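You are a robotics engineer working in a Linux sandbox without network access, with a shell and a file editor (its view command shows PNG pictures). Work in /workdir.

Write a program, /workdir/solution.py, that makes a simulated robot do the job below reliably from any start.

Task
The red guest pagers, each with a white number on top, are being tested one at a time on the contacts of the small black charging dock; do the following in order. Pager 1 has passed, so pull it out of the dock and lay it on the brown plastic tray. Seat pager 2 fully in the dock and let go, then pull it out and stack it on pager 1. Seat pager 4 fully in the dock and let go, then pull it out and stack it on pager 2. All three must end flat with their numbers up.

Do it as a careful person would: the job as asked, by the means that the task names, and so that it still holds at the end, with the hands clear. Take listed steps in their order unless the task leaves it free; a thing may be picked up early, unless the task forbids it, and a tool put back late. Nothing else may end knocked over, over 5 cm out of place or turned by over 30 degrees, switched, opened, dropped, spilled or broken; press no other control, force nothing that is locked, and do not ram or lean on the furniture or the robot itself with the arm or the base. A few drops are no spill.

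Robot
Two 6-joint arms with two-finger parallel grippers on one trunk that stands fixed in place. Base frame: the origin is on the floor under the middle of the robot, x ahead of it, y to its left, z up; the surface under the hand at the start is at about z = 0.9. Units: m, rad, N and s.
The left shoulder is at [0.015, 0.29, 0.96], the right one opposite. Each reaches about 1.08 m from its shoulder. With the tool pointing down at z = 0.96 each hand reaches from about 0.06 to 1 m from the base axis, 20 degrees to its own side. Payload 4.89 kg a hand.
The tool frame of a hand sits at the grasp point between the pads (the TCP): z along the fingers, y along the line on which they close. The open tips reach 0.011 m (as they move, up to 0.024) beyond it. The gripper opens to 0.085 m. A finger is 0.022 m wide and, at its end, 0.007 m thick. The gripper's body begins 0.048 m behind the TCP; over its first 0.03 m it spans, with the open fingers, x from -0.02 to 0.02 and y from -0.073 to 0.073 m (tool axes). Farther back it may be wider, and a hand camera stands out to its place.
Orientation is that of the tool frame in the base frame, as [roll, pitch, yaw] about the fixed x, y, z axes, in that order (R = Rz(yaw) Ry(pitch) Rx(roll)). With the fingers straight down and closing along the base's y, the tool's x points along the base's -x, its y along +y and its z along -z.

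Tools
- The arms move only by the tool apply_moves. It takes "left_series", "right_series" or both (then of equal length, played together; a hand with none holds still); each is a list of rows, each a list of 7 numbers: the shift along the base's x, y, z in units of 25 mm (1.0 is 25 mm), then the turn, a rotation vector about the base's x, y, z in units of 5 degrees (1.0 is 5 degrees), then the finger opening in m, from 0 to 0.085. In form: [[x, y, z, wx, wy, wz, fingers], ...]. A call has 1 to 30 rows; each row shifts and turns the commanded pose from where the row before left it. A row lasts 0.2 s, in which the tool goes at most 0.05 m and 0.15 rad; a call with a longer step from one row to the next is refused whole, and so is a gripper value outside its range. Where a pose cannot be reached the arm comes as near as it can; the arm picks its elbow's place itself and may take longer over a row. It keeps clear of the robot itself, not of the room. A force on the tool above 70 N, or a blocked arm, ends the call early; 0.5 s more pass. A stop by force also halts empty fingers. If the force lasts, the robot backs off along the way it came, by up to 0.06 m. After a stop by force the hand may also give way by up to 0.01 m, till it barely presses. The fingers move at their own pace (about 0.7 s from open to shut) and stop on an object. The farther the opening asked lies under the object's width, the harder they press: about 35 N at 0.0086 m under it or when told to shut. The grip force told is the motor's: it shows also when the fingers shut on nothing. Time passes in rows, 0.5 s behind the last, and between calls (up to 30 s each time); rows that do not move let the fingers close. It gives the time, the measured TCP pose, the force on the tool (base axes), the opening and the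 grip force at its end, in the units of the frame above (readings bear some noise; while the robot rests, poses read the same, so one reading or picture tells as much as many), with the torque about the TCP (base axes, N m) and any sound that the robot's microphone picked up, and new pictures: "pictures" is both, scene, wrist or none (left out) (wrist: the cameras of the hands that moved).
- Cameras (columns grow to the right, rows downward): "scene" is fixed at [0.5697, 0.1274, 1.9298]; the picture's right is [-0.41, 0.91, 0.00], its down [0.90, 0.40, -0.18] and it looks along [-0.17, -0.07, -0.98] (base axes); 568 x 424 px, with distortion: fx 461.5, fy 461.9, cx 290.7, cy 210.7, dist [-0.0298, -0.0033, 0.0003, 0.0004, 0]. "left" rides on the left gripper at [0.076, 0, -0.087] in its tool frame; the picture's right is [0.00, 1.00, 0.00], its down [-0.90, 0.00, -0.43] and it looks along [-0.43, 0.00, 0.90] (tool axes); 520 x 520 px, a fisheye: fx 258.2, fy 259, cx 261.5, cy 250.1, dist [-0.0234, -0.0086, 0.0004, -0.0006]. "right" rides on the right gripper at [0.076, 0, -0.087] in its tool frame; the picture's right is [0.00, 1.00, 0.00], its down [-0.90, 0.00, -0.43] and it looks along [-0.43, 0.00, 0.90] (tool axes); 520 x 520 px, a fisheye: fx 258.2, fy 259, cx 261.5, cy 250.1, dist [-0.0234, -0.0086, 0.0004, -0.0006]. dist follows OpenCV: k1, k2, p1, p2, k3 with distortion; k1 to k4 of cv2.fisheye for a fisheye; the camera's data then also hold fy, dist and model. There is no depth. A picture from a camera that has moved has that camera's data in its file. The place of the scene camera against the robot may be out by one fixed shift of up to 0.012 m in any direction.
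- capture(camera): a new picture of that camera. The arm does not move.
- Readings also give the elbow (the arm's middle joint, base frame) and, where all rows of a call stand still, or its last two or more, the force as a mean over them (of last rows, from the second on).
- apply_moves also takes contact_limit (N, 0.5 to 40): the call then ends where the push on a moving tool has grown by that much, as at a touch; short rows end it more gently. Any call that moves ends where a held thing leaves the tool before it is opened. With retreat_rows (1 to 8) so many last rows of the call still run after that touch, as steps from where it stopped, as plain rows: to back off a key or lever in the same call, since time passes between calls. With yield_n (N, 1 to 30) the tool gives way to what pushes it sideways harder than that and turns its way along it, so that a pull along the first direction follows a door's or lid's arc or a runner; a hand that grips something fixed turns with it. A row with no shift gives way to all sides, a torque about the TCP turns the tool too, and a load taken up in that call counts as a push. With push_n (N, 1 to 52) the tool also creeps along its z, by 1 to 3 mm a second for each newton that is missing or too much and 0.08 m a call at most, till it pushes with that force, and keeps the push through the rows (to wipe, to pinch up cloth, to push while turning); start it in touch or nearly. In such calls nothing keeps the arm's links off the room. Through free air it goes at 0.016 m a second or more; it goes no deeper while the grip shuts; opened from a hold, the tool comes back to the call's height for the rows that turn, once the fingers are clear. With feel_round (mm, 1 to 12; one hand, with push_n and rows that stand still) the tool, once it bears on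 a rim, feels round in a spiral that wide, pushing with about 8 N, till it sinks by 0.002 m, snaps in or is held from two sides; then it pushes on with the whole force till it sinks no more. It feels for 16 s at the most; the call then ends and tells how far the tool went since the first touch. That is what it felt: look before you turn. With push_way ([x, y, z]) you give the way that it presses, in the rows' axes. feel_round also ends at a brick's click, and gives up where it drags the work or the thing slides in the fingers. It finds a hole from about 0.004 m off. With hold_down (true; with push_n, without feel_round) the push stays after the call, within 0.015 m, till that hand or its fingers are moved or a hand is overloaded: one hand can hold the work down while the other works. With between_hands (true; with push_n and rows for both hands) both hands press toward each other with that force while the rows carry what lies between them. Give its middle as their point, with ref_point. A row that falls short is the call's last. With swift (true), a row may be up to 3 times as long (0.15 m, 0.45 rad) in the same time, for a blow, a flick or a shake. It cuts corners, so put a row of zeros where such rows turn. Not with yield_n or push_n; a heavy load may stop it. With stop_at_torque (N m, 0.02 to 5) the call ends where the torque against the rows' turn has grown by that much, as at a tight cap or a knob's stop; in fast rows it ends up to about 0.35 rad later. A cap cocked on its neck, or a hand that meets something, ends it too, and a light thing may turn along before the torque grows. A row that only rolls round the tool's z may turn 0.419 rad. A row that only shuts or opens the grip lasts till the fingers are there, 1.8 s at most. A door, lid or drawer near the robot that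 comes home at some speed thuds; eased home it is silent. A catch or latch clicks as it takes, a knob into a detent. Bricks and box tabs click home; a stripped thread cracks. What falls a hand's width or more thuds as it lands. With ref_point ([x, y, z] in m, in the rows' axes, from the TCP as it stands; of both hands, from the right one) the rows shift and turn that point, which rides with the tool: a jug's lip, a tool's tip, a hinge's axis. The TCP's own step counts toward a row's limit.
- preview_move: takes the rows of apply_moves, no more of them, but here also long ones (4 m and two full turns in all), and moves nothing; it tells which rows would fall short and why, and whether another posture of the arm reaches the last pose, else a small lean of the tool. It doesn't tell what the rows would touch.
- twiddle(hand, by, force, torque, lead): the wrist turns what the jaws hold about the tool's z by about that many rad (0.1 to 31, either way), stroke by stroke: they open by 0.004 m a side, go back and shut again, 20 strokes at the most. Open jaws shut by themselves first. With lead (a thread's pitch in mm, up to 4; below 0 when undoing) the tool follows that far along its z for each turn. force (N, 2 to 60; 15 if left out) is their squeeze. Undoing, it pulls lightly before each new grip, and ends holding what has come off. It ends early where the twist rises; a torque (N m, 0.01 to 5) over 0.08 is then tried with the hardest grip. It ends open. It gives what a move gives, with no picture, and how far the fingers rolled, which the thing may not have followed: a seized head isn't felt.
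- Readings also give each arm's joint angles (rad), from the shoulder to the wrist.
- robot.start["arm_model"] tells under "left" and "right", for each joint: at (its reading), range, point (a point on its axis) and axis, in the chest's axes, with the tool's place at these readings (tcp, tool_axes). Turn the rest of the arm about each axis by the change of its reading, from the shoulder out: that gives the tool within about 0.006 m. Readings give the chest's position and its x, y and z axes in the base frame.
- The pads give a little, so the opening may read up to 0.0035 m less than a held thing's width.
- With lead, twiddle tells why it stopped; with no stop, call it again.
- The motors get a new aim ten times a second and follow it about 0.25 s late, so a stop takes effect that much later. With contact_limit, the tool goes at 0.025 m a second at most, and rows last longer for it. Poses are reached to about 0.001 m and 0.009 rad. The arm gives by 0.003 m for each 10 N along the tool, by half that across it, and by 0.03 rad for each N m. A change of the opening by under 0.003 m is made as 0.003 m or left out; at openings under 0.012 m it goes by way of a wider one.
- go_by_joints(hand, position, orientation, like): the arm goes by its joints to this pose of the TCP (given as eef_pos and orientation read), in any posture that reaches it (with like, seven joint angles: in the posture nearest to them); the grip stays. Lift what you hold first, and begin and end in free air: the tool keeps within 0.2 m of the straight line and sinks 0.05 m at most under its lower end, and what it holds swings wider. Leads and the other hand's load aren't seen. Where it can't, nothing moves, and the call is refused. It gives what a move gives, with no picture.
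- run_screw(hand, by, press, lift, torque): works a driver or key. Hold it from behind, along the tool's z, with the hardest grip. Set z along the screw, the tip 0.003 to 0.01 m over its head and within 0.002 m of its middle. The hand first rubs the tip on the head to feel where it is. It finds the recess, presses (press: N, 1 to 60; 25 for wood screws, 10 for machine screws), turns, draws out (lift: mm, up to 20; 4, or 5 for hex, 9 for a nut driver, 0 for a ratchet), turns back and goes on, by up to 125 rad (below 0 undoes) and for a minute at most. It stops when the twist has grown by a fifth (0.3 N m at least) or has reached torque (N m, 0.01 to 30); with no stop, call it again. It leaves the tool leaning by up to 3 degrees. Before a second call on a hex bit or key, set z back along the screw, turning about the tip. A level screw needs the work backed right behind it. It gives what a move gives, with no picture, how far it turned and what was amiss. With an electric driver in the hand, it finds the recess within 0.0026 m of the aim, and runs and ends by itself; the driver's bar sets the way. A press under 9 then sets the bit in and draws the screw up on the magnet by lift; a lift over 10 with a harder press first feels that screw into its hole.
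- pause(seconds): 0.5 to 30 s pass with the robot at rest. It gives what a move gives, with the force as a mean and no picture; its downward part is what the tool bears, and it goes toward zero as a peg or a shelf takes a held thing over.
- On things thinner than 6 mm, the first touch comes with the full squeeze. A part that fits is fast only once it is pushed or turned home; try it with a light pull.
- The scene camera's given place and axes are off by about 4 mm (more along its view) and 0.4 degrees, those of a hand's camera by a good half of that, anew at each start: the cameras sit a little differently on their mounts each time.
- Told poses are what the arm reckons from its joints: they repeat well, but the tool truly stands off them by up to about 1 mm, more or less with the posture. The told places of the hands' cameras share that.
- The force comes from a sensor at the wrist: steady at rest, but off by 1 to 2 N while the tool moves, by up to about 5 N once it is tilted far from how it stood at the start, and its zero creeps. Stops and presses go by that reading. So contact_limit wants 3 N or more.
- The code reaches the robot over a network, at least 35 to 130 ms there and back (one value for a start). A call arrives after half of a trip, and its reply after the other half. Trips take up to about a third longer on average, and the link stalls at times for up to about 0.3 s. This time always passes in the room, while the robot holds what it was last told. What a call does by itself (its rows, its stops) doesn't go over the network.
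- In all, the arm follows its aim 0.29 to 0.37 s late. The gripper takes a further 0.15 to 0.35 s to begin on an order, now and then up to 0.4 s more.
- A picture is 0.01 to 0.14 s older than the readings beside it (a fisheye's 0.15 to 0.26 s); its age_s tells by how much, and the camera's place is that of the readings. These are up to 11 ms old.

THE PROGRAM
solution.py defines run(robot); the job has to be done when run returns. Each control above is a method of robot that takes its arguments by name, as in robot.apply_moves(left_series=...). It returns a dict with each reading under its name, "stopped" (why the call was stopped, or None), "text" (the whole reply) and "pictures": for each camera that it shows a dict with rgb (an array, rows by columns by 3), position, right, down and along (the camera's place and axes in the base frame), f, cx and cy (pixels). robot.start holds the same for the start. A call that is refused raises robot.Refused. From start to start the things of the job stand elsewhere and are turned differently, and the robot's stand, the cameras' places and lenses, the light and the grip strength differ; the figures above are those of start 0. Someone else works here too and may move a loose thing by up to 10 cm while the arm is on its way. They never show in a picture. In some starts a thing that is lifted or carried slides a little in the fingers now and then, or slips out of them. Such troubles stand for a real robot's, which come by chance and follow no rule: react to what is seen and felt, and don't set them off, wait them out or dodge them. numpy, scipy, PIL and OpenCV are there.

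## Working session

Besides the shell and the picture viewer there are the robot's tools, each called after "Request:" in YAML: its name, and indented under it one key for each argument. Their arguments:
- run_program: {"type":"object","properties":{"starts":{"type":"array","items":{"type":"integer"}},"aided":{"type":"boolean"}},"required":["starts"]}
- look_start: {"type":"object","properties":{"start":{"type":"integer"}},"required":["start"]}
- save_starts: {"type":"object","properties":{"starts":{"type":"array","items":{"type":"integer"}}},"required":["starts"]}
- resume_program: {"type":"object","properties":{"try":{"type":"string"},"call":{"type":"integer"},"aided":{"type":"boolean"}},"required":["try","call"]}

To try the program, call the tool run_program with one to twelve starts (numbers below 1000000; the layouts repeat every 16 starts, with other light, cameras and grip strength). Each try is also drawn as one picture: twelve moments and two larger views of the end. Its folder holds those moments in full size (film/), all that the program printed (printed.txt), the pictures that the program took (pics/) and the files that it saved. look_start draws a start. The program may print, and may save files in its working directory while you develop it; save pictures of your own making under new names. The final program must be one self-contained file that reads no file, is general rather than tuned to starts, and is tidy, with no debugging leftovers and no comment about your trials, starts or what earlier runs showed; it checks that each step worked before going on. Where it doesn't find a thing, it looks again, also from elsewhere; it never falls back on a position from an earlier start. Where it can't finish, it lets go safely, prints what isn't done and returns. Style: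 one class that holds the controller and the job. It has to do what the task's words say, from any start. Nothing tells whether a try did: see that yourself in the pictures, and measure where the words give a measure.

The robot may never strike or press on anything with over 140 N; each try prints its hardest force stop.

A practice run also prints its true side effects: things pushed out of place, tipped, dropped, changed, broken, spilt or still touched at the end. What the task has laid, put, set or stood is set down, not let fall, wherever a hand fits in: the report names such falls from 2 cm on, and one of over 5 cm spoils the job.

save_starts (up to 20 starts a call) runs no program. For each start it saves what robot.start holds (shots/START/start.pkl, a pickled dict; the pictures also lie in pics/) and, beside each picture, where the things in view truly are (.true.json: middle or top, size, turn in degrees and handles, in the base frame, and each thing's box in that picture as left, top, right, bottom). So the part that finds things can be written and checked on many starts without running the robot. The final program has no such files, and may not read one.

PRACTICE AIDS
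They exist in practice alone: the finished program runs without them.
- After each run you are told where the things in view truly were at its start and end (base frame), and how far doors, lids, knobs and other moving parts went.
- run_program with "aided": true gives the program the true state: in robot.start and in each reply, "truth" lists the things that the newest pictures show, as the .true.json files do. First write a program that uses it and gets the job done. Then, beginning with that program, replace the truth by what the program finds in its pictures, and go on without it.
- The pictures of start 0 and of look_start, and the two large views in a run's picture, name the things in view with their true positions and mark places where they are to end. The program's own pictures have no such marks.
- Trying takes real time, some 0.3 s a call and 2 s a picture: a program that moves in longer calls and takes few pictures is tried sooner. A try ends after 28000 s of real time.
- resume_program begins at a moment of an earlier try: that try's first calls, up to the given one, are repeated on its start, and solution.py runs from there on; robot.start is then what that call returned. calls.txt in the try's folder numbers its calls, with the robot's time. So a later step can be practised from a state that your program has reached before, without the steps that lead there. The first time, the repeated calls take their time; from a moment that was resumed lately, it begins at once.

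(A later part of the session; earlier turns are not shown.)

```bash
cd /workdir; cat > tmp/tr.py <<'E'
import pickle, json, numpy as np
for i in range(16):
    s=pickle.load(open(f'shots/{i}/start.pkl','rb'))
    seen={}
    for c in ['scene','left','right']:
        for t in json.load(open(f'shots/{i}/pics/000_{c}.true.json'))['things']:
            if 'key' in t['name'] or 'size' not in t: continue
            p=tuple(t.get('centre',t.get('top')))
            seen.setdefault((t['name'][:6],p,t.get('yaw')),[]).append(c[0])
    print(i,'L',s['left_eef_pos'],'R',s['right_eef_pos'],'cam',s['pictures']['scene']['position'], s['chest position'], s['pictures']['left']['f'])
    print('   ',' | '.join(f"{k[0]} {k[1]} {k[2]}" for k,v in sorted(seen.items())))
E
python3 tmp/tr.py
cat > tmp/mont2.py <<'E'
import pickle, numpy as np, cv2
ims=[]
for i in [0,2,6,7,12,15]:
    s=pickle.load(open(f'shots/{i}/start.pkl','rb'))
    im=s['pictures']['left' if i%2==0 else 'right']['rgb'][...,::-1].copy()
    cv2.putText(im,str(i),(10,30),0,1,(0,255,255),2)
    ims.append(im)
cv2.imwrite(f'tmp/w.png',np.vstack([np.hstack(ims[:3]),np.hstack(ims[3:])]))
E
python3 tmp/mont2.py
```

```text
0 L [0.4527, 0.1419, 1.1946] R [0.577, -0.3067, 1.1939] cam [0.5697 0.1274 1.9298] [0.0001, 0.0, 0.96] 258.2
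    guest  (0.415, -0.052, 0.912) -128.0 | guest  (0.597, -0.151, 0.912) 99.0 | guest  (0.768, -0.04, 0.921) 90.0 | order  (0.408, 0.272, 0.903) -101.0 | pager  (0.768, -0.04, 0.91) -90.0
1 L [0.5875, 0.2133, 1.1375] R [0.5208, -0.2074, 1.1985] cam [ 0.6639 -0.1885  1.8598] [-0.0, -0.0, 0.9598] 258.2
    guest  (0.511, -0.091, 0.912) -63.0 | guest  (0.603, -0.203, 0.912) 121.0 | guest  (0.62, 0.12, 0.912) 90.0 | guest  (0.768, -0.04, 0.921) 90.0 | order  (0.419, 0.248, 0.903) 60.0 | order  (0.419, 0.248, 0.907) 60.0 | pager  (0.768, -0.04, 0.91) -90.0
2 L [0.5309, 0.1817, 1.1285] R [0.4884, -0.275, 1.2256] cam [0.3523 0.0162 1.8719] [0.0, 0.0001, 0.9601] 258.2
    guest  (0.519, -0.105, 0.912) 126.0 | guest  (0.615, -0.27, 0.912) -80.0 | guest  (0.67, 0.07, 0.912) 90.0 | guest  (0.818, -0.09, 0.921) 90.0 | order  (0.541, 0.24, 0.903) 174.0 | order  (0.541, 0.24, 0.907) 174.0 | pager  (0.818, -0.09, 0.91) -90.0 | teaspo (0.448, -0.27, 0.907) 90.0
3 L [0.4954, 0.2626, 1.2046] R [0.5386, -0.1566, 1.1596] cam [ 0.29   -0.0662  1.8829] [0.0001, -0.0001, 0.9599] 258.2
    card r (0.53, -0.28, 0.916) -90.0 | guest  (0.332, 0.068, 0.912) 161.0 | guest  (0.463, -0.032, 0.912) -127.0 | guest  (0.718, 0.01, 0.921) 90.0 | order  (0.474, 0.374, 0.903) -1.0 | pager  (0.718, 0.01, 0.91) -90.0
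4 L [0.4969, 0.26, 1.1237] R [0.4476, -0.1574, 1.2234] cam [0.4201 0.0302 1.913 ] [-0.0001, -0.0, 0.9599] 258.2
    guest  (0.403, -0.027, 0.912) -44.0 | guest  (0.591, -0.064, 0.912) -124.0 | guest  (0.62, 0.12, 0.912) 90.0 | guest  (0.768, -0.04, 0.921) 90.0 | order  (0.442, 0.237, 0.903) 80.0 | order  (0.442, 0.237, 0.907) 80.0 | pager  (0.768, -0.04, 0.91) -90.0 | teaspo (0.398, -0.22, 0.907) 90.0
5 L [0.5147, 0.221, 1.2188] R [0.4505, -0.1489, 1.1956] cam [0.1763 0.1405 1.8863] [0.0001, -0.0, 0.96] 258.2
    guest  (0.355, -0.07, 0.912) 69.0 | guest  (0.511, -0.148, 0.912) 45.0 | guest  (0.768, -0.04, 0.921) 90.0 | order  (0.495, 0.295, 0.903) 164.0 | order  (0.495, 0.295, 0.907) 164.0 | pager  (0.768, -0.04, 0.91) -90.0 | teaspo (0.398, -0.22, 0.907) 90.0
6 L [0.4472, 0.1568, 1.2154] R [0.5193, -0.2103, 1.1252] cam [0.5737 0.1599 1.9107] [0.0001, 0.0001, 0.9601] 258.2
    guest  (0.61, -0.036, 0.912) 17.0 | guest  (0.654, -0.169, 0.912) -26.0 | guest  (0.818, 0.01, 0.921) 90.0 | order  (0.443, 0.292, 0.903) 103.0 | pager  (0.818, 0.01, 0.91) -90.0
7 L [0.5092, 0.2349, 1.1415] R [0.5631, -0.282, 1.1266] cam [0.4512 0.1543 1.9096] [-0.0001, -0.0001, 0.9602] 258.2
    guest  (0.484, -0.072, 0.912) -80.0 | guest  (0.585, -0.133, 0.912) -11.0 | guest  (0.768, -0.04, 0.921) 90.0 | order  (0.422, 0.217, 0.903) -59.0 | pager  (0.768, -0.04, 0.91) -90.0
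8 L [0.4644, 0.3139, 1.2254] R [0.4613, -0.1105, 1.1889] cam [0.6344 0.4846 1.8311] [0.0, 0.0, 0.9598] 258.2
    guest  (0.505, 0.089, 0.912) 49.0 | guest  (0.574, -0.094, 0.912) 55.0 | guest  (0.768, 0.01, 0.921) 90.0 | order  (0.487, 0.391, 0.903) -171.0 | pager  (0.768, 0.01, 0.91) -90.0 | teaspo (0.398, -0.17, 0.907) 90.0
9 L [0.4937, 0.2665, 1.1472] R [0.5898, -0.2228, 1.1498] cam [0.6616 0.1422 1.8964] [0.0001, -0.0001, 0.9602] 258.2
    guest  (0.465, -0.075, 0.912) 1.0 | guest  (0.609, -0.183, 0.912) 22.0 | guest  (0.818, -0.04, 0.921) 90.0 | order  (0.538, 0.331, 0.903) -7.0 | pager  (0.818, -0.04, 0.91) -90.0
10 L [0.4537, 0.1384, 1.2125] R [0.5091, -0.2336, 1.1982] cam [0.4722 0.1481 1.9228] [0.0001, -0.0001, 0.96] 258.2
    guest  (0.462, -0.043, 0.912) -63.0 | guest  (0.582, -0.25, 0.912) -146.0 | guest  (0.768, -0.09, 0.921) 90.0 | order  (0.442, 0.259, 0.903) -161.0 | pager  (0.768, -0.09, 0.91) -90.0 | teaspo (0.398, -0.27, 0.907) 90.0
11 L [0.5774, 0.3294, 1.1351] R [0.5387, -0.156, 1.1779] cam [0.6849 0.0393 1.8915] [-0.0, 0.0001, 0.96] 258.2
    food p (0.737, 0.567, 1.063) -90.0 | guest  (0.502, 0.003, 0.912) -123.0 | guest  (0.619, -0.098, 0.912) -165.0 | guest  (0.818, -0.04, 0.921) 90.0 | order  (0.467, 0.266, 0.903) 2.0 | order  (0.467, 0.266, 0.907) 2.0 | pager  (0.818, -0.04, 0.91) -90.0 | pan li (0.737, 0.567, 1.13) -90.0 | teaspo (0.448, -0.22, 0.907) 90.0
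12 L [0.493, 0.2672, 1.161] R [0.5161, -0.2185, 1.215] cam [0.7101 0.0734 1.8796] [-0.0, 0.0, 0.96] 258.2
    guest  (0.457, -0.026, 0.912) -88.0 | guest  (0.636, -0.093, 0.912) -137.0 | guest  (0.818, -0.04, 0.921) 90.0 | order  (0.479, 0.203, 0.903) -118.0 | order  (0.479, 0.203, 0.907) -118.0 | pager  (0.818, -0.04, 0.91) -90.0 | teaspo (0.448, -0.22, 0.907) 90.0
13 L [0.4806, 0.2884, 1.2083] R [0.5337, -0.1719, 1.1528] cam [ 0.8219 -0.0276  1.8717] [0.0002, -0.0, 0.96] 258.2
    guest  (0.414, -0.001, 0.912) 162.0 | guest  (0.604, -0.081, 0.912) -47.0 | guest  (0.818, -0.04, 0.921) 90.0 | order  (0.487, 0.305, 0.903) -90.0 | pager  (0.818, -0.04, 0.91) -90.0 | teaspo (0.448, -0.22, 0.907) 90.0
14 L [0.4417, 0.1732, 1.2275] R [0.5117, -0.2293, 1.1847] cam [ 0.7283 -0.0997  1.8449] [-0.0, 0.0002, 0.96] 258.2
    guest  (0.465, -0.043, 0.912) -50.0 | guest  (0.519, -0.207, 0.912) -95.0 | guest  (0.768, -0.04, 0.921) 90.0 | order  (0.433, 0.203, 0.903) -65.0 | pager  (0.768, -0.04, 0.91) -90.0
15 L [0.5925, 0.3618, 1.178] R [0.3773, -0.0907, 1.2241] cam [0.3836 0.1374 1.9188] [-0.0, -0.0, 0.9601] 258.2
    food p (0.687, 0.617, 1.063) -90.0 | guest  (0.499, 0.058, 0.912) 172.0 | guest  (0.523, -0.149, 0.912) 138.0 | guest  (0.62, 0.17, 0.912) 90.0 | guest  (0.768, 0.01, 0.921) 90.0 | order  (0.446, 0.385, 0.903) -174.0 | order  (0.446, 0.385, 0.907) -174.0 | pager  (0.768, 0.01, 0.91) -90.0 | pan li (0.687, 0.617, 1.13) -90.0 | teaspo (0.398, -0.17, 0.907) 90.0
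```

View /workdir/tmp/w.png

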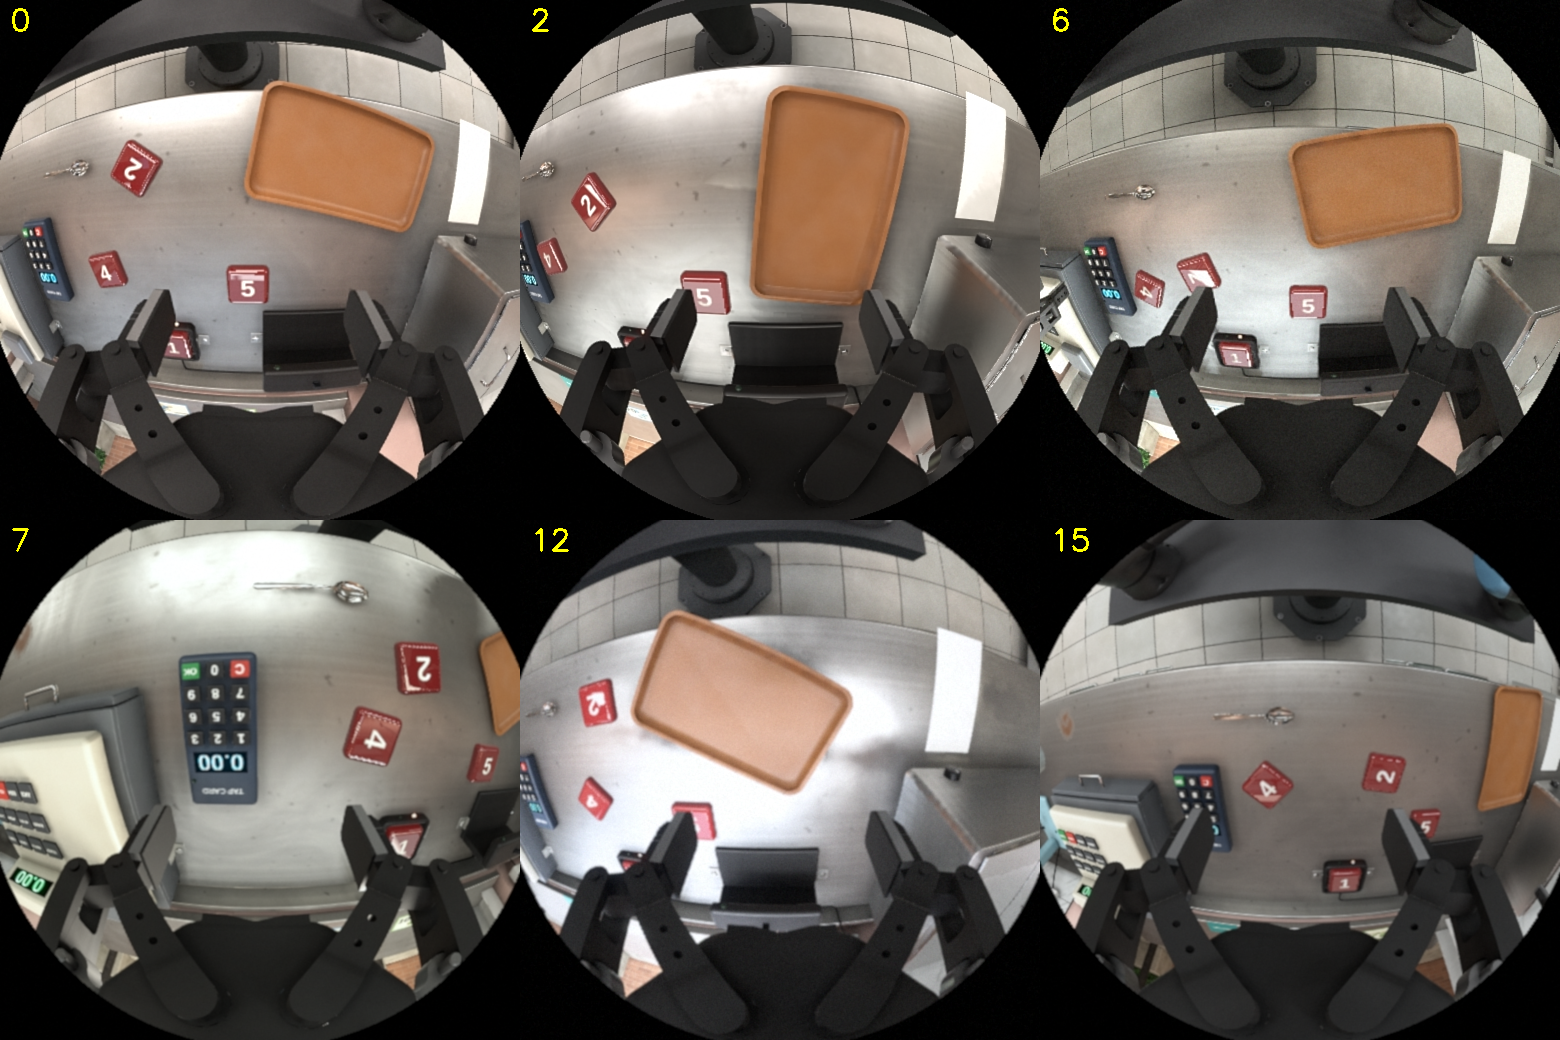

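```bash
cd /workdir; cat > tmp/base.py <<'E'
import numpy as np, pickle, time
from scipy.spatial.transform import Rotation as Rot
def down(yaw, tilt=0.0):
    R=Rot.from_euler('z',yaw).as_matrix()@np.diag([-1.,1,-1])
    return R@Rot.from_euler('y',tilt).as_matrix()
class B:
    def __init__(s,robot):
        s.r=robot; s.last=robot.start; s.n=0
        s.cmd={h:(np.array(robot.start[h+'_eef_pos']),Rot.from_euler('xyz',robot.start[h+'_orientation']).as_matrix()) for h in ('left','right')}
        s.g={h:robot.start[h+'_opening'] for h in ('left','right')}
    def pose(s,h):
        return np.array(s.last[h+'_eef_pos']),Rot.from_euler('xyz',s.last[h+'_orientation']).as_matrix()
    def go(s,h,p,R=None,g=None,step=0.04,rest=0,**kw):
        p0,R0=s.pose(h)
        if R is None: R=R0
        if g is not None: s.g[h]=g
        d=np.array(p)-p0; w=Rot.from_matrix(R@R0.T).as_rotvec()
        n=int(max(1,np.ceil(np.linalg.norm(d)/step),np.ceil(np.linalg.norm(w)/0.13)))
        rows=[list(d/n/0.025)+list(np.degrees(w/n)/5)+[s.g[h]]]*n+[[0]*6+[s.g[h]]]*rest
        while rows:
            s.last=s.r.apply_moves(**{h+'_series':rows[:30]},**kw); rows=rows[30:]
        s.rep(h,'go',p)
        return s.last
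    def grip(s,h,g):
        s.g[h]=g
        s.last=s.r.apply_moves(**{h+'_series':[[0]*6+[g]]*3}); s.rep(h,'grip')
    def rep(s,h,tag,p=None):
        l=s.last
        print(tag,None if p is None else np.round(p,4),'t',l['t'],l[h+'_eef_pos'],l[h+'_orientation'],'F',l[h+'_ft_force'],'T',l[h+'_wrist_torque'],'o',l[h+'_opening'],l[h+'_grasp_force'],l['stopped'], [x for x in l['text'].split('\n') if 'sound' in x or 'hear' in x])
    def snap(s,c,name):
        r=s.r.capture(camera=c)
        pickle.dump(r,open(f'{name}.pkl','wb'))
        return r
E
cat tmp/base.py > solution.py; cat >> solution.py <<'E'
def run(robot):
    b=B(robot)
    T=robot.start['truth']
    print(type(T)); 
    things=T if isinstance(T,list) else T['things']
    dock=[t for t in things if t['name']=='pager dock'][0]['top']
    print(dock)
    h='left'
    x,y,_=dock
    b.go('right',[0.45,-0.40,1.2],down(0))
    b.go(h,[x,y,1.08],down(0)); r=b.snap(h,'a'); print(r['text']); print(r.keys())
    b.go(h,[x-0.03,y,1.0],down(0)); b.snap(h,'b')
    b.go(h,[x,y,0.97],down(0)); b.snap(h,'c')
    b.go(h,[x-0.08,y,0.97],down(0,-0.6)); b.snap(h,'d')
    b.go(h,[x-0.08,y,0.97],down(0,0)); b.snap(h,'e')
    b.go(h,[x,y,1.0],down(0))
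    b.go(h,[x,y,1.0],down(-np.pi/2)); b.snap(h,'f')
    b.go(h,[x,y+0.08,0.97],down(-np.pi/2)); b.snap(h,'g')
    b.go(h,[x,y,0.98],down(0))
    b.go(h,[x,y,0.92],down(0),contact_limit=5,step=0.005); b.snap(h,'h')
    print(b.last['text'])
    b.go(h,[x,y,1.0],down(0))
E
```

```text
(no output)
```

Request:
run_program:
  starts: [0]
  aided: true

```text
start 0: the program ran to its end; ended at 24 s after 20 calls; force stops 0; side effects: none; picture: runs/002_start0/film.png
truly, at the start (base frame, m): guest pager middle [0.768, -0.04, 0.921], turned 90.0 degrees; order tray top [0.408, 0.272, 0.903], turned -101.0 degrees; guest pager middle [0.415, -0.052, 0.912], turned -128.0 degrees; pager dock top [0.768, -0.04, 0.91], turned -90.0 degrees; guest pager middle [0.597, -0.151, 0.912], turned 99.0 degrees; reader one key middle [0.58, -0.303, 0.936], slid to -0.0 (shut 0.0, open 0.004); reader four key middle [0.554, -0.303, 0.936], slid to -0.0 (shut 0.0, open 0.004); reader two key middle [0.58, -0.33, 0.936], slid to -0.0 (shut 0.0, open 0.004); reader five key middle [0.554, -0.33, 0.936], slid to -0.0 (shut 0.0, open 0.004); reader seven key middle [0.528, -0.303, 0.936], slid to -0.0 (shut 0.0, open 0.004); reader three key middle [0.58, -0.357, 0.936], slid to -0.0 (shut 0.0, open 0.004); reader eight key middle [0.528, -0.33, 0.936], slid to -0.0 (shut 0.0, open 0.004); reader six key middle [0.554, -0.357, 0.936], slid to -0.0 (shut 0.0, open 0.004); reader nine key middle [0.528, -0.357, 0.936], slid to -0.0 (shut 0.0, open 0.004); reader clear key middle [0.502, -0.303, 0.936], slid to -0.0 (shut 0.0, open 0.004); reader zero key middle [0.502, -0.33, 0.936], slid to -0.0 (shut 0.0, open 0.004)
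truly, at the end (base frame, m): guest pager middle [0.768, -0.04, 0.921], turned 90.0 degrees; order tray top [0.408, 0.272, 0.903], turned -101.0 degrees; guest pager middle [0.415, -0.052, 0.912], turned -128.0 degrees; pager dock top [0.768, -0.04, 0.91], turned -90.0 degrees; guest pager middle [0.597, -0.151, 0.912], turned 99.0 degrees; banknote middle [0.97, -0.1, 0.975], its own corners [[1.003, -0.162, 0.975], [1.003, -0.037, 0.975], [0.938, -0.037, 0.975], [0.938, -0.162, 0.975]], 100% lying open; banknote middle [0.97, 0.07, 0.975], its own corners [[1.008, 0.011, 0.975], [0.997, 0.135, 0.975], [0.932, 0.13, 0.975], [0.943, 0.005, 0.975]], 100% lying open; guest pager middle [0.62, 0.12, 0.912], turned 90.0 degrees; reader ok key middle [0.502, -0.357, 0.936], slid to -0.0 (shut 0.0, open 0.004); reader zero key middle [0.502, -0.33, 0.936], slid to -0.0 (shut 0.0, open 0.004); reader nine key middle [0.528, -0.357, 0.936], slid to -0.0 (shut 0.0, open 0.004); checker switch middle [0.761, 0.24, 1.025], turned to -26.0 degrees (shut -26.0, open 26.0); reader eight key middle [0.528, -0.33, 0.936], slid to -0.0 (shut 0.0, open 0.004); reader clear key middle [0.502, -0.303, 0.936], slid to -0.0 (shut 0.0, open 0.004); reader six key middle [0.554, -0.357, 0.936], slid to -0.0 (shut 0.0, open 0.004); reader seven key middle [0.528, -0.303, 0.936], slid to -0.0 (shut 0.0, open 0.004)
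truly, parts that move: reader one key slides from 0 (shut) to 4 (open) mm: -0 at the start, -0 to -0 on the way, -0 at the end; reader four key slides from 0 (shut) to 4 (open) mm: -0 at the start, -0 to -0 on the way, -0 at the end; reader two key slides from 0 (shut) to 4 (open) mm: -0 at the start, -0 to -0 on the way, -0 at the end; reader five key slides from 0 (shut) to 4 (open) mm: -0 at the start, -0 to -0 on the way, -0 at the end; reader seven key slides from 0 (shut) to 4 (open) mm: -0 at the start, -0 to -0 on the way, -0 at the end; reader three key slides from 0 (shut) to 4 (open) mm: -0 at the start, -0 to -0 on the way, -0 at the end; reader eight key slides from 0 (shut) to 4 (open) mm: -0 at the start, -0 to -0 on the way, -0 at the end; reader six key slides from 0 (shut) to 4 (open) mm: -0 at the start, -0 to -0 on the way, -0 at the end
.738 -0.04   1.   ] t 5.9 [0.7384, -0.0402, 1.001] [-3.14, 0.002, -3.141] F [-0.1, 0.1, -0.4] T [0.01, 0.0, 0.01] o 0.085 0.1 None []
go [ 0.768 -0.04   0.97 ] t 7.1 [0.7678, -0.0402, 0.9707] [3.141, 0.0, -3.14] F [-0.2, 0.1, -0.5] T [-0.02, -0.04, 0.0] o 0.085 0.2 None []
go [ 0.688 -0.04   0.97 ] t 8.8 [0.6885, -0.04, 0.9695] [3.136, 0.599, 3.133] F [1.0, 0.8, -1.9] T [-0.1, -0.03, -0.06] o 0.085 0.2 None []
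go [ 0.688 -0.04   0.97 ] t 10.5 [0.6878, -0.0402, 0.9701] [3.14, 0.003, 3.14] F [0.1, -0.4, -0.4] T [0.06, 0.03, -0.01] o 0.085 0.0 None []
go [ 0.768 -0.04   1.   ] t 11.9 [0.7672, -0.0403, 1.0001] [-3.14, -0.005, -3.135] F [-0.1, 0.1, -0.9] T [-0.03, -0.02, -0.01] o 0.085 0.0 None []
go [ 0.768 -0.04   1.   ] t 15.2 [0.7691, -0.0394, 1.0006] [3.14, 0.0, 1.564] F [-0.3, -0.2, -0.3] T [0.04, -0.02, -0.01] o 0.085 0.1 None []
go [0.768 0.04  0.97 ] t 16.5 [0.7675, 0.0399, 0.9692] [3.142, 0.0, 1.574] F [-0.2, -0.3, -0.5] T [0.08, -0.03, 0.01] o 0.085 0.0 None []
go [ 0.768 -0.04   0.98 ] t 19.8 [0.7669, -0.0398, 0.9802] [3.14, 0.0, -3.138] F [-0.4, 0.2, -0.3] T [-0.02, -0.04, 0.0] o 0.085 0.0 None []
go [ 0.768 -0.04   0.92 ] t 22.7 [0.7682, -0.0394, 0.9363] [-3.141, 0.0, -3.14] F [0.5, 0.3, 1.4] T [-0.02, 0.06, 0.01] o 0.085 0.2 stopped in row 12 (left hand): the force on the tool changed by as much as was asked; the commanded pose now lies on the row's line, as far along as the tool got []
t: 22.7
left_eef_pos: [0.7682, -0.0394, 0.9363]
left_orientation: [-3.141, 0.0, -3.14]
left_ft_force: [0.5, 0.3, 1.4]
left_wrist_torque: [-0.02, 0.06, 0.01]
left_opening: 0.085
left_grasp_force: 0.2
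left_joint angles: [0.417, 0.939, 0.0, 0.716, 1.655, 1.571, 0.417]
left_elbow: [0.3709, 0.2749, 1.2111]
right_eef_pos: [0.45, -0.3998, 1.1998]
right_orientation: [-3.141, 0.0, -3.142]
right_ft_force: [0.1, -0.6, -0.9]
right_wrist_torque: [0.07, 0.02, 0.02]
right_opening: 0.085
right_grasp_force: 0.1
right_joint angles: [-0.298, -0.281, 0.0, 1.663, 1.382, 1.571, -0.298]
right_elbow: [-0.051, -0.3789, 1.3679]
left joints allow a turn about the tool's z of: [3.316, -2.618]
chest position: [0.0001, 0.0, 0.96]
chest axes: [[1.0, 0.0, 0.0], [0.0, 1.0, 0.0], [0.0, 0.0, 1.0]]
stopped in row 12 (left hand): the force on the tool changed by as much as was asked; the commanded pose now lies on the row's line, as far along as the tool got
go [ 0.768 -0.04   1.   ] t 23.8 [0.7684, -0.0405, 0.9997] [-3.141, 0.0, -3.14] F [-0.5, 0.3, -1.3] T [-0.03, -0.07, -0.02] o 0.085 0.0 None []
```

```bash
cd /workdir; ls runs/002_start0 runs/002_start0/pics; head -c 1500 runs/002_start0/printed.txt; cat runs/002_start0/calls.txt | cut -c1-200 | head -8; cat > tmp/m3.py <<'E'
import pickle,sys,numpy as np,cv2
d=sys.argv[1]; ims=[]
for n in sys.argv[2:]:
    r=pickle.load(open(f'{d}/{n}.pkl','rb'))
    p=list(r['pictures'].values())[0]
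    im=p['rgb'][...,::-1].copy()
    im=cv2.resize(im[130:420,115:405],(580,580),interpolation=cv2.INTER_CUBIC)
    im=(255*(im/255.)**0.7).astype(np.uint8)
    cv2.putText(im,n,(10,30),0,1,(0,255,255),2); ims.append(im)
while len(ims)%3: ims.append(ims[0]*0)
cv2.imwrite('tmp/m.png',np.vstack([np.hstack(ims[i:i+3]) for i in range(0,len(ims),3)]))
E
python3 tmp/m3.py runs/002_start0 b c d e g h
```

```text
runs/002_start0:
a.pkl
b.pkl
c.pkl
calls.txt
d.pkl
e.pkl
f.pkl
film
film.png
g.pkl
h.pkl
pics
printed.txt
solution.py

runs/002_start0/pics:
000_left.json
000_left.png
000_right.json
000_right.png
000_scene.json
000_scene.png
003_left.json
003_left.png
006_left.json
006_left.png
008_left.json
008_left.png
010_left.json
010_left.png
012_left.json
012_left.png
016_left.json
016_left.png
018_left.json
018_left.png
022_left.json
022_left.png
<class 'list'>
[0.768, -0.04, 0.91]
go [ 0.45 -0.4   1.2 ] t 1.5 [0.4499, -0.3996, 1.1998] [3.138, 0.002, -3.141] F [0.3, -0.5, -0.8] T [0.09, 0.07, 0.01] o 0.085 0.1 None []
go [ 0.768 -0.04   1.08 ] t 4.4 [0.7673, -0.0402, 1.0797] [3.141, 0.002, -3.14] F [-0.7, 0.1, -0.5] T [0.02, -0.11, 0.01] o 0.085 0.0 None []
taken
dict_keys(['stopped', 'text', 'taken', 'truth', 'pictures'])
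go [ 0.738 -0.04   1.   ] t 5.9 [0.7384, -0.0402, 1.001] [-3.14, 0.002, -3.141] F [-0.1, 0.1, -0.4] T [0.01, 0.0, 0.01] o 0.085 0.1 None []
go [ 0.768 -0.04   0.97 ] t 7.1 [0.7678, -0.0402, 0.9707] [3.141, 0.0, -3.14] F [-0.2, 0.1, -0.5] T [-0.02, -0.04, 0.0] o 0.085 0.2 None []
go [ 0.688 -0.04   0.97 ] t 8.8 [0.6885, -0.04, 0.9695] [3.136, 0.599, 3.133] F [1.0, 0.8, -1.9] T [-0.1, -0.03, -0.06] o 0.085 0.2 None []
go [ 0.688 -0.04   0.97 ] t 10.5 [0.6878, -0.0402, 0.9701] [3.14, 0.003, 3.14] F [0.1, -0.4, -0.4] T [0.06, 0.03, -0.01] o 0.085 0.0 None []
go [ 0.768 -0.04   1.   ] t 11.9 [0.7672, -0.0403, 1.0001] [-3.14, -0.005, -3.135] F [-0.1, 0.1, -0.9] T [-0.03, -0.02, -0.01] o 0.085 0.0 None []
go [ 0.768 -0.04   1.   ] t 15.2 [0.7691, -0.0394, 1.0006] [3.14, 0.0, 1.564] F [-0.3, -0.2, -0.3] T [0.04, -0.02, -0.01] o 0.085 0.1 None []
go [0.768 0.04  0.97 ] t 16.5 [0.7675, 0.0399, 0.9692] [3.142, 0.0, 1.574] F [-0.2, -0.3, -0.5] T [0.08, -0.03, 0.01] o 0.085 0.0 None []
go [ 0.768 -0.04   0.98 ] t 19.8 [0.7669, -0.0398, 0.9802] [3.14, 0.0, -3.138] F [-0.4, 0.2, -0.3] T [-0.02, -0.04, 0.0] o 0.0851 1.5 s apply_moves
2 4.4 s apply_moves
3 4.5 s capture
4 5.9 s apply_moves
5 6.0 s capture
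6 7.1 s apply_moves
7 7.1 s capture
8 8.8 s apply_moves
```

View /workdir/tmp/m.png

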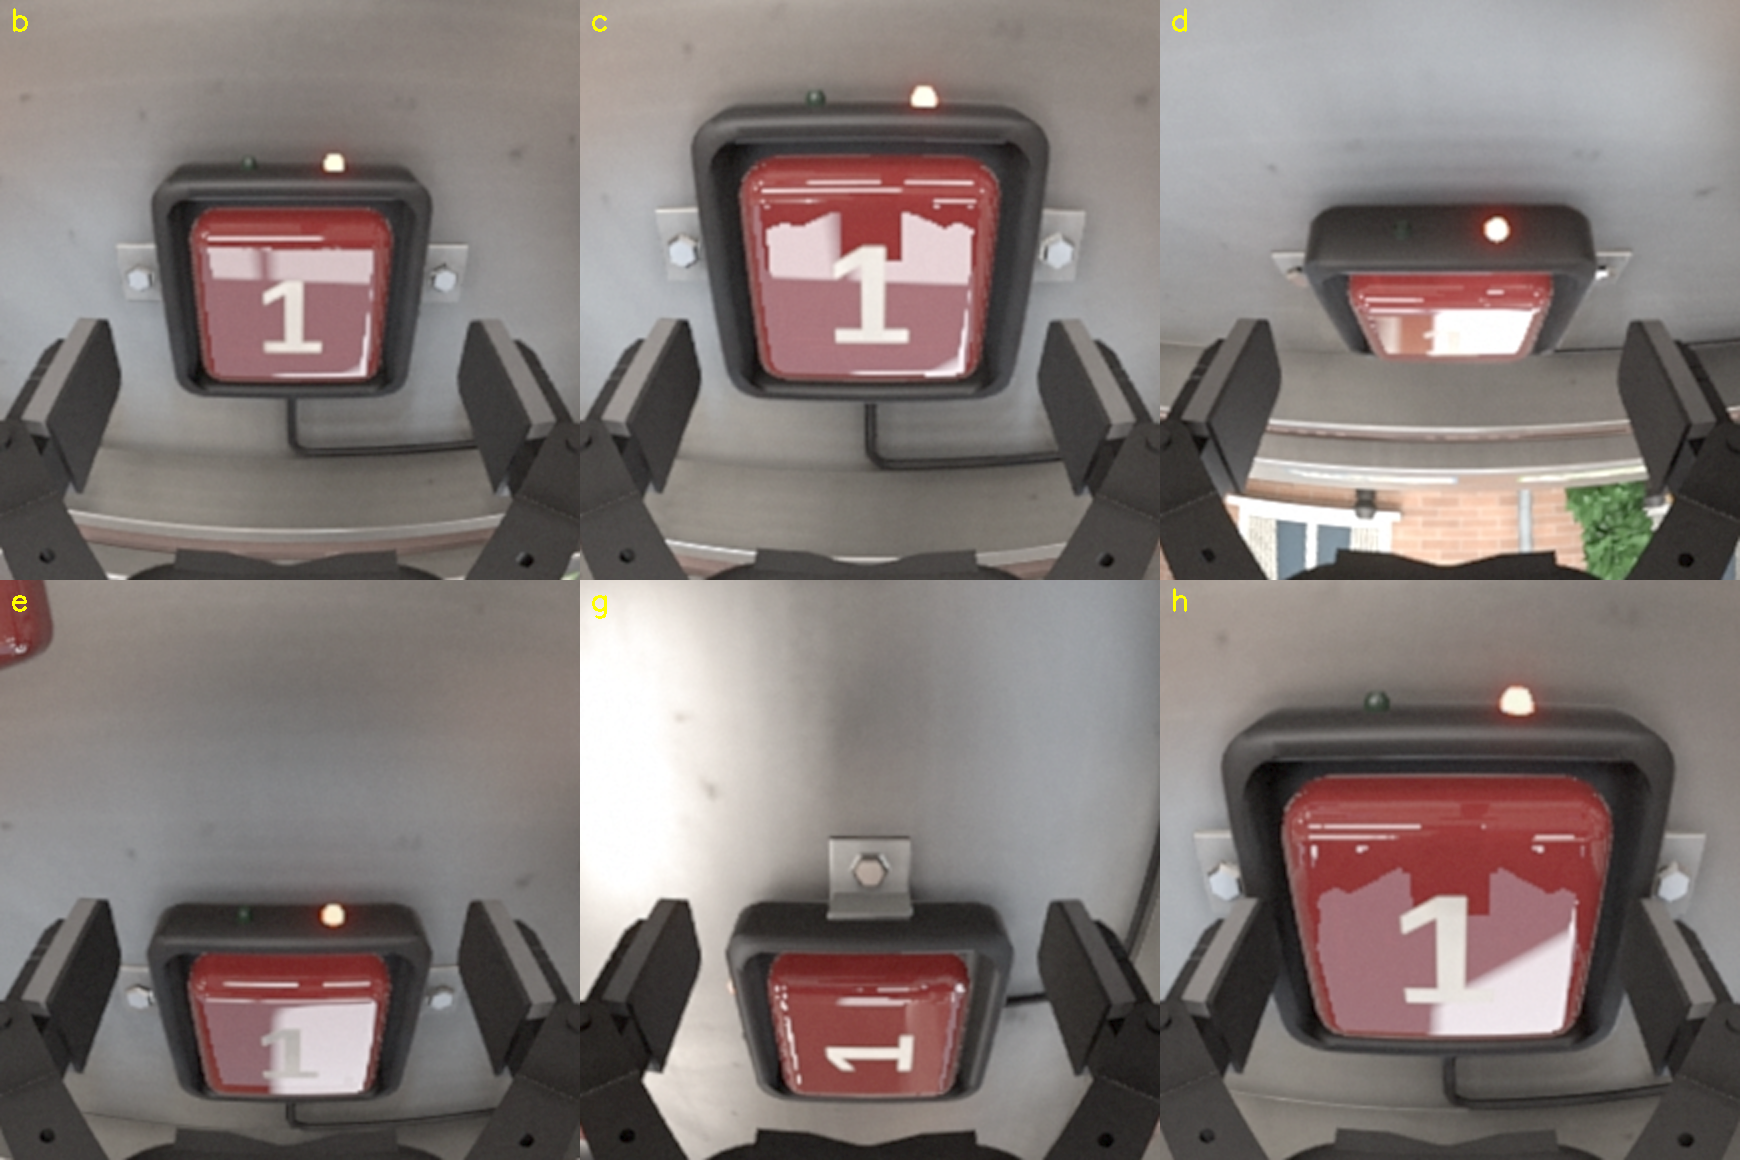

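```bash
cd /workdir; cat tmp/base.py > solution.py; cat >> solution.py <<'E'
def run(robot):
    b=B(robot)
    things=robot.start['truth']
    dock=[t for t in things if t['name']=='pager dock'][0]['top']
    def tr(tag):
        r=b.snap(h,tag)
        print('   ',tag,[(t['centre'],t['yaw'],t['tilt']) for t in r['truth'] if t['name']=='guest pager' and abs(t['centre'][0]-x)<0.05])
    h='left'
    x,y,_=dock
    b.go('right',[0.45,-0.40,1.2],down(0))
    b.go(h,[x,y,1.08],down(0))
    b.go(h,[x,y,0.955],down(0),g=0.079,rest=3)
    b.go(h,[x,y,0.92],down(0),contact_limit=3,step=0.002)
    p,_=b.pose(h)
    b.go(h,[x,y,p[2]+0.003],down(0))
    b.grip(h,0.06); tr('a')
    p,_=b.pose(h)
    for k in range(1,9):
        b.go(h,[x,y,p[2]+0.002*k],down(0),rest=2); tr('x')
    b.go(h,[x,y,1.0],down(0)); tr('b')
    b.go(h,[x+0.03,y,1.05],down(0)); tr('c')
    b.go(h,[x,y,p[2]+0.02],down(0))
    for k in range(4,-5,-1):
        b.go(h,[x,y,p[2]+0.002*k],down(0),rest=2); tr('x')
        if b.last[h+'_ft_force'][2]>30: break
    tr('d')
    b.grip(h,0.085); tr('e')
    b.go(h,[x,y,1.0],down(0)); tr('f')
E
```

```text
(no output)
```

Request:
run_program:
  starts: [0]
  aided: true

```text
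start 0: the program ran to its end; ended at 42 s after 51 calls; force stops 0; side effects: none; picture: runs/003_start0/film.png
truly, at the start (base frame, m): guest pager middle [0.768, -0.04, 0.921], turned 90.0 degrees; order tray top [0.408, 0.272, 0.903], turned -101.0 degrees; guest pager middle [0.415, -0.052, 0.912], turned -128.0 degrees; pager dock top [0.768, -0.04, 0.91], turned -90.0 degrees; guest pager middle [0.597, -0.151, 0.912], turned 99.0 degrees; reader one key middle [0.58, -0.303, 0.936], slid to -0.0 (shut 0.0, open 0.004); reader four key middle [0.554, -0.303, 0.936], slid to -0.0 (shut 0.0, open 0.004); reader two key middle [0.58, -0.33, 0.936], slid to -0.0 (shut 0.0, open 0.004); reader five key middle [0.554, -0.33, 0.936], slid to -0.0 (shut 0.0, open 0.004); reader seven key middle [0.528, -0.303, 0.936], slid to -0.0 (shut 0.0, open 0.004); reader three key middle [0.58, -0.357, 0.936], slid to -0.0 (shut 0.0, open 0.004); reader eight key middle [0.528, -0.33, 0.936], slid to -0.0 (shut 0.0, open 0.004); reader six key middle [0.554, -0.357, 0.936], slid to -0.0 (shut 0.0, open 0.004); reader nine key middle [0.528, -0.357, 0.936], slid to -0.0 (shut 0.0, open 0.004); reader clear key middle [0.502, -0.303, 0.936], slid to -0.0 (shut 0.0, open 0.004); reader zero key middle [0.502, -0.33, 0.936], slid to -0.0 (shut 0.0, open 0.004)
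truly, at the end (base frame, m): guest pager middle [0.769, -0.039, 0.921], turned 90.0 degrees; order tray top [0.408, 0.272, 0.903], turned -101.0 degrees; guest pager middle [0.415, -0.052, 0.912], turned -128.0 degrees; pager dock top [0.768, -0.04, 0.91], turned -90.0 degrees; guest pager middle [0.597, -0.151, 0.912], turned 99.0 degrees; banknote middle [0.97, -0.1, 0.975], its own corners [[1.003, -0.162, 0.975], [1.003, -0.037, 0.975], [0.938, -0.037, 0.975], [0.938, -0.162, 0.975]], 100% lying open; guest pager middle [0.62, 0.12, 0.912], turned 90.0 degrees; banknote middle [0.97, 0.07, 0.975], its own corners [[1.008, 0.011, 0.975], [0.997, 0.135, 0.975], [0.932, 0.13, 0.975], [0.943, 0.005, 0.975]], 100% lying open; reader ok key middle [0.502, -0.357, 0.936], slid to -0.0 (shut 0.0, open 0.004); reader zero key middle [0.502, -0.33, 0.936], slid to -0.0 (shut 0.0, open 0.004); reader nine key middle [0.528, -0.357, 0.936], slid to -0.0 (shut 0.0, open 0.004); reader eight key middle [0.528, -0.33, 0.936], slid to -0.0 (shut 0.0, open 0.004); checker switch middle [0.761, 0.24, 1.025], turned to -26.0 degrees (shut -26.0, open 26.0); reader clear key middle [0.502, -0.303, 0.936], slid to -0.0 (shut 0.0, open 0.004); reader six key middle [0.554, -0.357, 0.936], slid to -0.0 (shut 0.0, open 0.004); reader seven key middle [0.528, -0.303, 0.936], slid to -0.0 (shut 0.0, open 0.004)
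truly, parts that move: reader one key slides from 0 (shut) to 4 (open) mm: -0 at the start, -0 to -0 on the way, -0 at the end; reader four key slides from 0 (shut) to 4 (open) mm: -0 at the start, -0 to -0 on the way, -0 at the end; reader two key slides from 0 (shut) to 4 (open) mm: -0 at the start, -0 to -0 on the way, -0 at the end; reader five key slides from 0 (shut) to 4 (open) mm: -0 at the start, -0 to -0 on the way, -0 at the end; reader seven key slides from 0 (shut) to 4 (open) mm: -0 at the start, -0 to -0 on the way, -0 at the end; reader three key slides from 0 (shut) to 4 (open) mm: -0 at the start, -0 to -0 on the way, -0 at the end; reader eight key slides from 0 (shut) to 4 (open) mm: -0 at the start, -0 to -0 on the way, -0 at the end; reader six key slides from 0 (shut) to 4 (open) mm: -0 at the start, -0 to -0 on the way, -0 at the end
 o 0.0722 34.9 None []
    b [([0.767, -0.04, 0.98], 90.0, 0)]
go [ 0.798 -0.04   1.05 ] t 25.0 [0.7918, -0.0385, 1.0408] [-3.138, 0.007, -3.14] F [0.2, 0.0, -1.3] T [0.0, 0.01, 0.02] o 0.0722 34.9 None []
    c [([0.791, -0.038, 1.02], 90.0, 0)]
go [ 0.768  -0.04    0.9622] t 26.4 [0.7675, -0.0407, 0.963] [3.142, 0.002, 3.135] F [-0.4, -0.2, -0.7] T [0.03, -0.05, 0.03] o 0.0722 34.9 None []
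go [ 0.768  -0.04    0.9502] t 27.7 [0.7683, -0.0393, 0.9496] [3.141, 0.004, -3.138] F [-0.5, -0.2, -0.5] T [0.03, -0.08, 0.01] o 0.0722 35.0 None []
    x [([0.768, -0.039, 0.929], 90.0, 0)]
go [ 0.768  -0.04    0.9482] t 29.0 [0.7674, -0.0404, 0.9484] [3.141, 0.004, -3.138] F [-0.5, 0.0, -0.8] T [0.02, -0.05, 0.02] o 0.0722 34.0 None []
    x [([0.767, -0.04, 0.928], 90.0, 0)]
go [ 0.768  -0.04    0.9462] t 30.3 [0.7685, -0.0402, 0.9461] [-3.138, -0.005, 3.136] F [-0.6, 0.0, -1.7] T [-0.01, -0.08, 0.01] o 0.0722 34.5 None []
    x [([0.768, -0.04, 0.926], 90.0, 0)]
go [ 0.768  -0.04    0.9442] t 31.7 [0.7682, -0.0395, 0.9445] [3.138, -0.003, -3.14] F [-0.5, 0.3, -0.9] T [-0.04, -0.07, 0.03] o 0.0722 34.1 None []
    x [([0.768, -0.039, 0.924], 90.0, 0)]
go [ 0.768  -0.04    0.9422] t 33.0 [0.7677, -0.0408, 0.942] [-3.138, 0.002, -3.14] F [-0.2, 0.5, -1.2] T [-0.09, -0.01, 0.02] o 0.0722 34.6 None []
    x [([0.767, -0.041, 0.922], 90.0, 0)]
go [ 0.768  -0.04    0.9402] t 34.3 [0.7684, -0.0397, 0.9422] [3.14, 0.0, -3.14] F [-1.0, 1.0, 3.7] T [-0.16, -0.09, 0.0] o 0.0722 34.6 None []
    x [([0.768, -0.039, 0.922], 90.0, 0)]
go [ 0.768  -0.04    0.9382] t 35.7 [0.7684, -0.0396, 0.9421] [-3.141, 0.0, -3.14] F [-1.6, 1.5, 8.7] T [-0.15, -0.04, 0.01] o 0.0722 35.7 None []
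    x [([0.768, -0.039, 0.921], 90.0, 0)]
go [ 0.768  -0.04    0.9362] t 37.0 [0.7683, -0.0398, 0.9421] [-3.142, 0.002, 3.135] F [0.7, 1.6, 19.2] T [0.0, 0.19, 0.04] o 0.0722 35.0 None []
    x [([0.768, -0.04, 0.921], 90.0, 0)]
go [ 0.768  -0.04    0.9342] t 38.3 [0.7682, -0.0399, 0.9418] [3.142, 0.014, 3.14] F [-2.3, 3.6, 32.5] T [-0.01, -0.04, -0.16] o 0.0722 34.7 None []
    x [([0.768, -0.04, 0.921], 90.0, 0)]
    d [([0.768, -0.04, 0.921], 90.0, 0)]
grip None t 41.0 [0.7689, -0.0395, 0.9418] [3.142, 0.014, 3.14] F [-0.4, 0.2, -0.4] T [-0.04, -0.05, 0.01] o 0.085 0.1 None []
    e [([0.769, -0.039, 0.921], 90.0, 0)]
go [ 0.768 -0.04   1.   ] t 42.2 [0.7652, -0.0411, 0.9807] [3.138, -0.014, -3.135] F [-0.6, -0.4, 0.0] T [0.07, -0.06, 0.0] o 0.085 0.1 None []
    f [([0.769, -0.039, 0.921], 90.0, 0)]
```

```bash
cd /workdir; head -24 runs/003_start0/printed.txt | cut -c1-260; python3 tmp/m3.py runs/003_start0 a b c d e f
```

```text
go [ 0.45 -0.4   1.2 ] t 1.5 [0.4499, -0.3996, 1.1998] [3.138, 0.002, -3.141] F [0.3, -0.5, -0.8] T [0.09, 0.07, 0.01] o 0.085 0.1 None []
go [ 0.768 -0.04   1.08 ] t 4.4 [0.7673, -0.0402, 1.0797] [3.141, 0.002, -3.14] F [-0.7, 0.1, -0.5] T [0.02, -0.11, 0.01] o 0.085 0.0 None []
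go [ 0.768 -0.04   0.955] t 6.5 [0.7682, -0.0405, 0.9565] [-3.14, 0.002, -3.14] F [-0.2, -0.1, -0.2] T [0.02, -0.03, 0.01] o 0.0792 0.1 None []
go [ 0.768 -0.04   0.92 ] t 9.5 [0.7682, -0.0408, 0.9388] [3.141, 0.0, -3.14] F [-0.1, 0.0, 0.1] T [0.01, -0.01, 0.0] o 0.0792 0.3 stopped in row 12 (left hand): the force on the tool changed by as much as was asked; the commanded pose now lies on the row's li
go [ 0.768  -0.04    0.9418] t 10.4 [0.7677, -0.0397, 0.9418] [-3.14, 0.002, -3.14] F [-0.1, -0.3, -1.3] T [0.05, -0.03, 0.0] o 0.0792 0.0 None []
grip None t 12.1 [0.7684, -0.0393, 0.9422] [-3.141, 0.002, 3.135] F [0.4, -0.6, -0.2] T [0.08, 0.02, -0.01] o 0.0722 35.0 None []
    a [([0.768, -0.039, 0.922], 90.0, 0)]
go [ 0.768  -0.04    0.9442] t 13.4 [0.7682, -0.0403, 0.9433] [-3.138, -0.007, -3.14] F [-0.4, -0.2, -1.7] T [0.02, -0.04, 0.01] o 0.0722 34.7 None []
    x [([0.767, -0.04, 0.923], 90.0, 0)]
go [ 0.768  -0.04    0.9462] t 14.7 [0.7679, -0.0405, 0.9462] [-3.142, 0.002, -3.14] F [-0.2, 0.1, -1.5] T [-0.02, -0.01, -0.02] o 0.0722 34.6 None []
    x [([0.767, -0.04, 0.926], 90.0, 0)]
go [ 0.768  -0.04    0.9482] t 16.1 [0.7675, -0.0396, 0.9487] [-3.142, 0.002, -3.14] F [-0.2, 0.6, -1.7] T [-0.08, -0.02, -0.02] o 0.0722 34.7 None []
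    x [([0.767, -0.04, 0.928], 90.0, 0)]
go [ 0.768  -0.04    0.9502] t 17.4 [0.7681, -0.0407, 0.9496] [-3.142, 0.0, -3.14] F [0.3, 0.4, -1.4] T [-0.04, 0.04, 0.01] o 0.0722 34.4 None []
    x [([0.767, -0.041, 0.929], 90.0, 0)]
go [ 0.768  -0.04    0.9522] t 18.7 [0.7689, -0.0391, 0.9527] [-3.142, 0.002, -3.14] F [-0.2, 0.2, -1.2] T [-0.03, -0.03, 0.0] o 0.0722 34.7 None []
    x [([0.768, -0.039, 0.932], 90.0, 0)]
go [ 0.768  -0.04    0.9542] t 20.1 [0.7669, -0.0398, 0.954] [-3.141, 0.002, 3.134] F [-0.1, -0.3, -1.1] T [0.04, -0.01, 0.0] o 0.0722 34.9 None []
    x [([0.766, -0.04, 0.933], 90.0, 0)]
go [ 0.768  -0.04    0.9562] t 21.4 [0.7681, -0.0405, 0.9561] [3.135, -0.003, -3.14] F [0.4, -0.1, -1.7] T [0.01, 0.06, -0.01] o 0.0722 34.7 None []
    x [([0.768, -0.04, 0.936], 90.0, 0)]
go [ 0.768  -0.04    0.9582] t 22.7 [0.7684, -0.0403, 0.958] [-3.138, -0.007, -3.14] F [0.2, 0.2, -1.3] T [-0.03, 0.02, -0.02] o 0.0722 34.6 None []
    x [([0.768, -0.04, 0.937], 90.0, 0)]
go [ 0.768 -0.04   1.   ] t 23.9 [0.7678, -0.0397, 1.0001] [3.142, 0.0, -3.14] F [-0.3, 0.4, -2.0] T [-0.06, -0.03, -0.01] o 0.0722 34.9 None []
```

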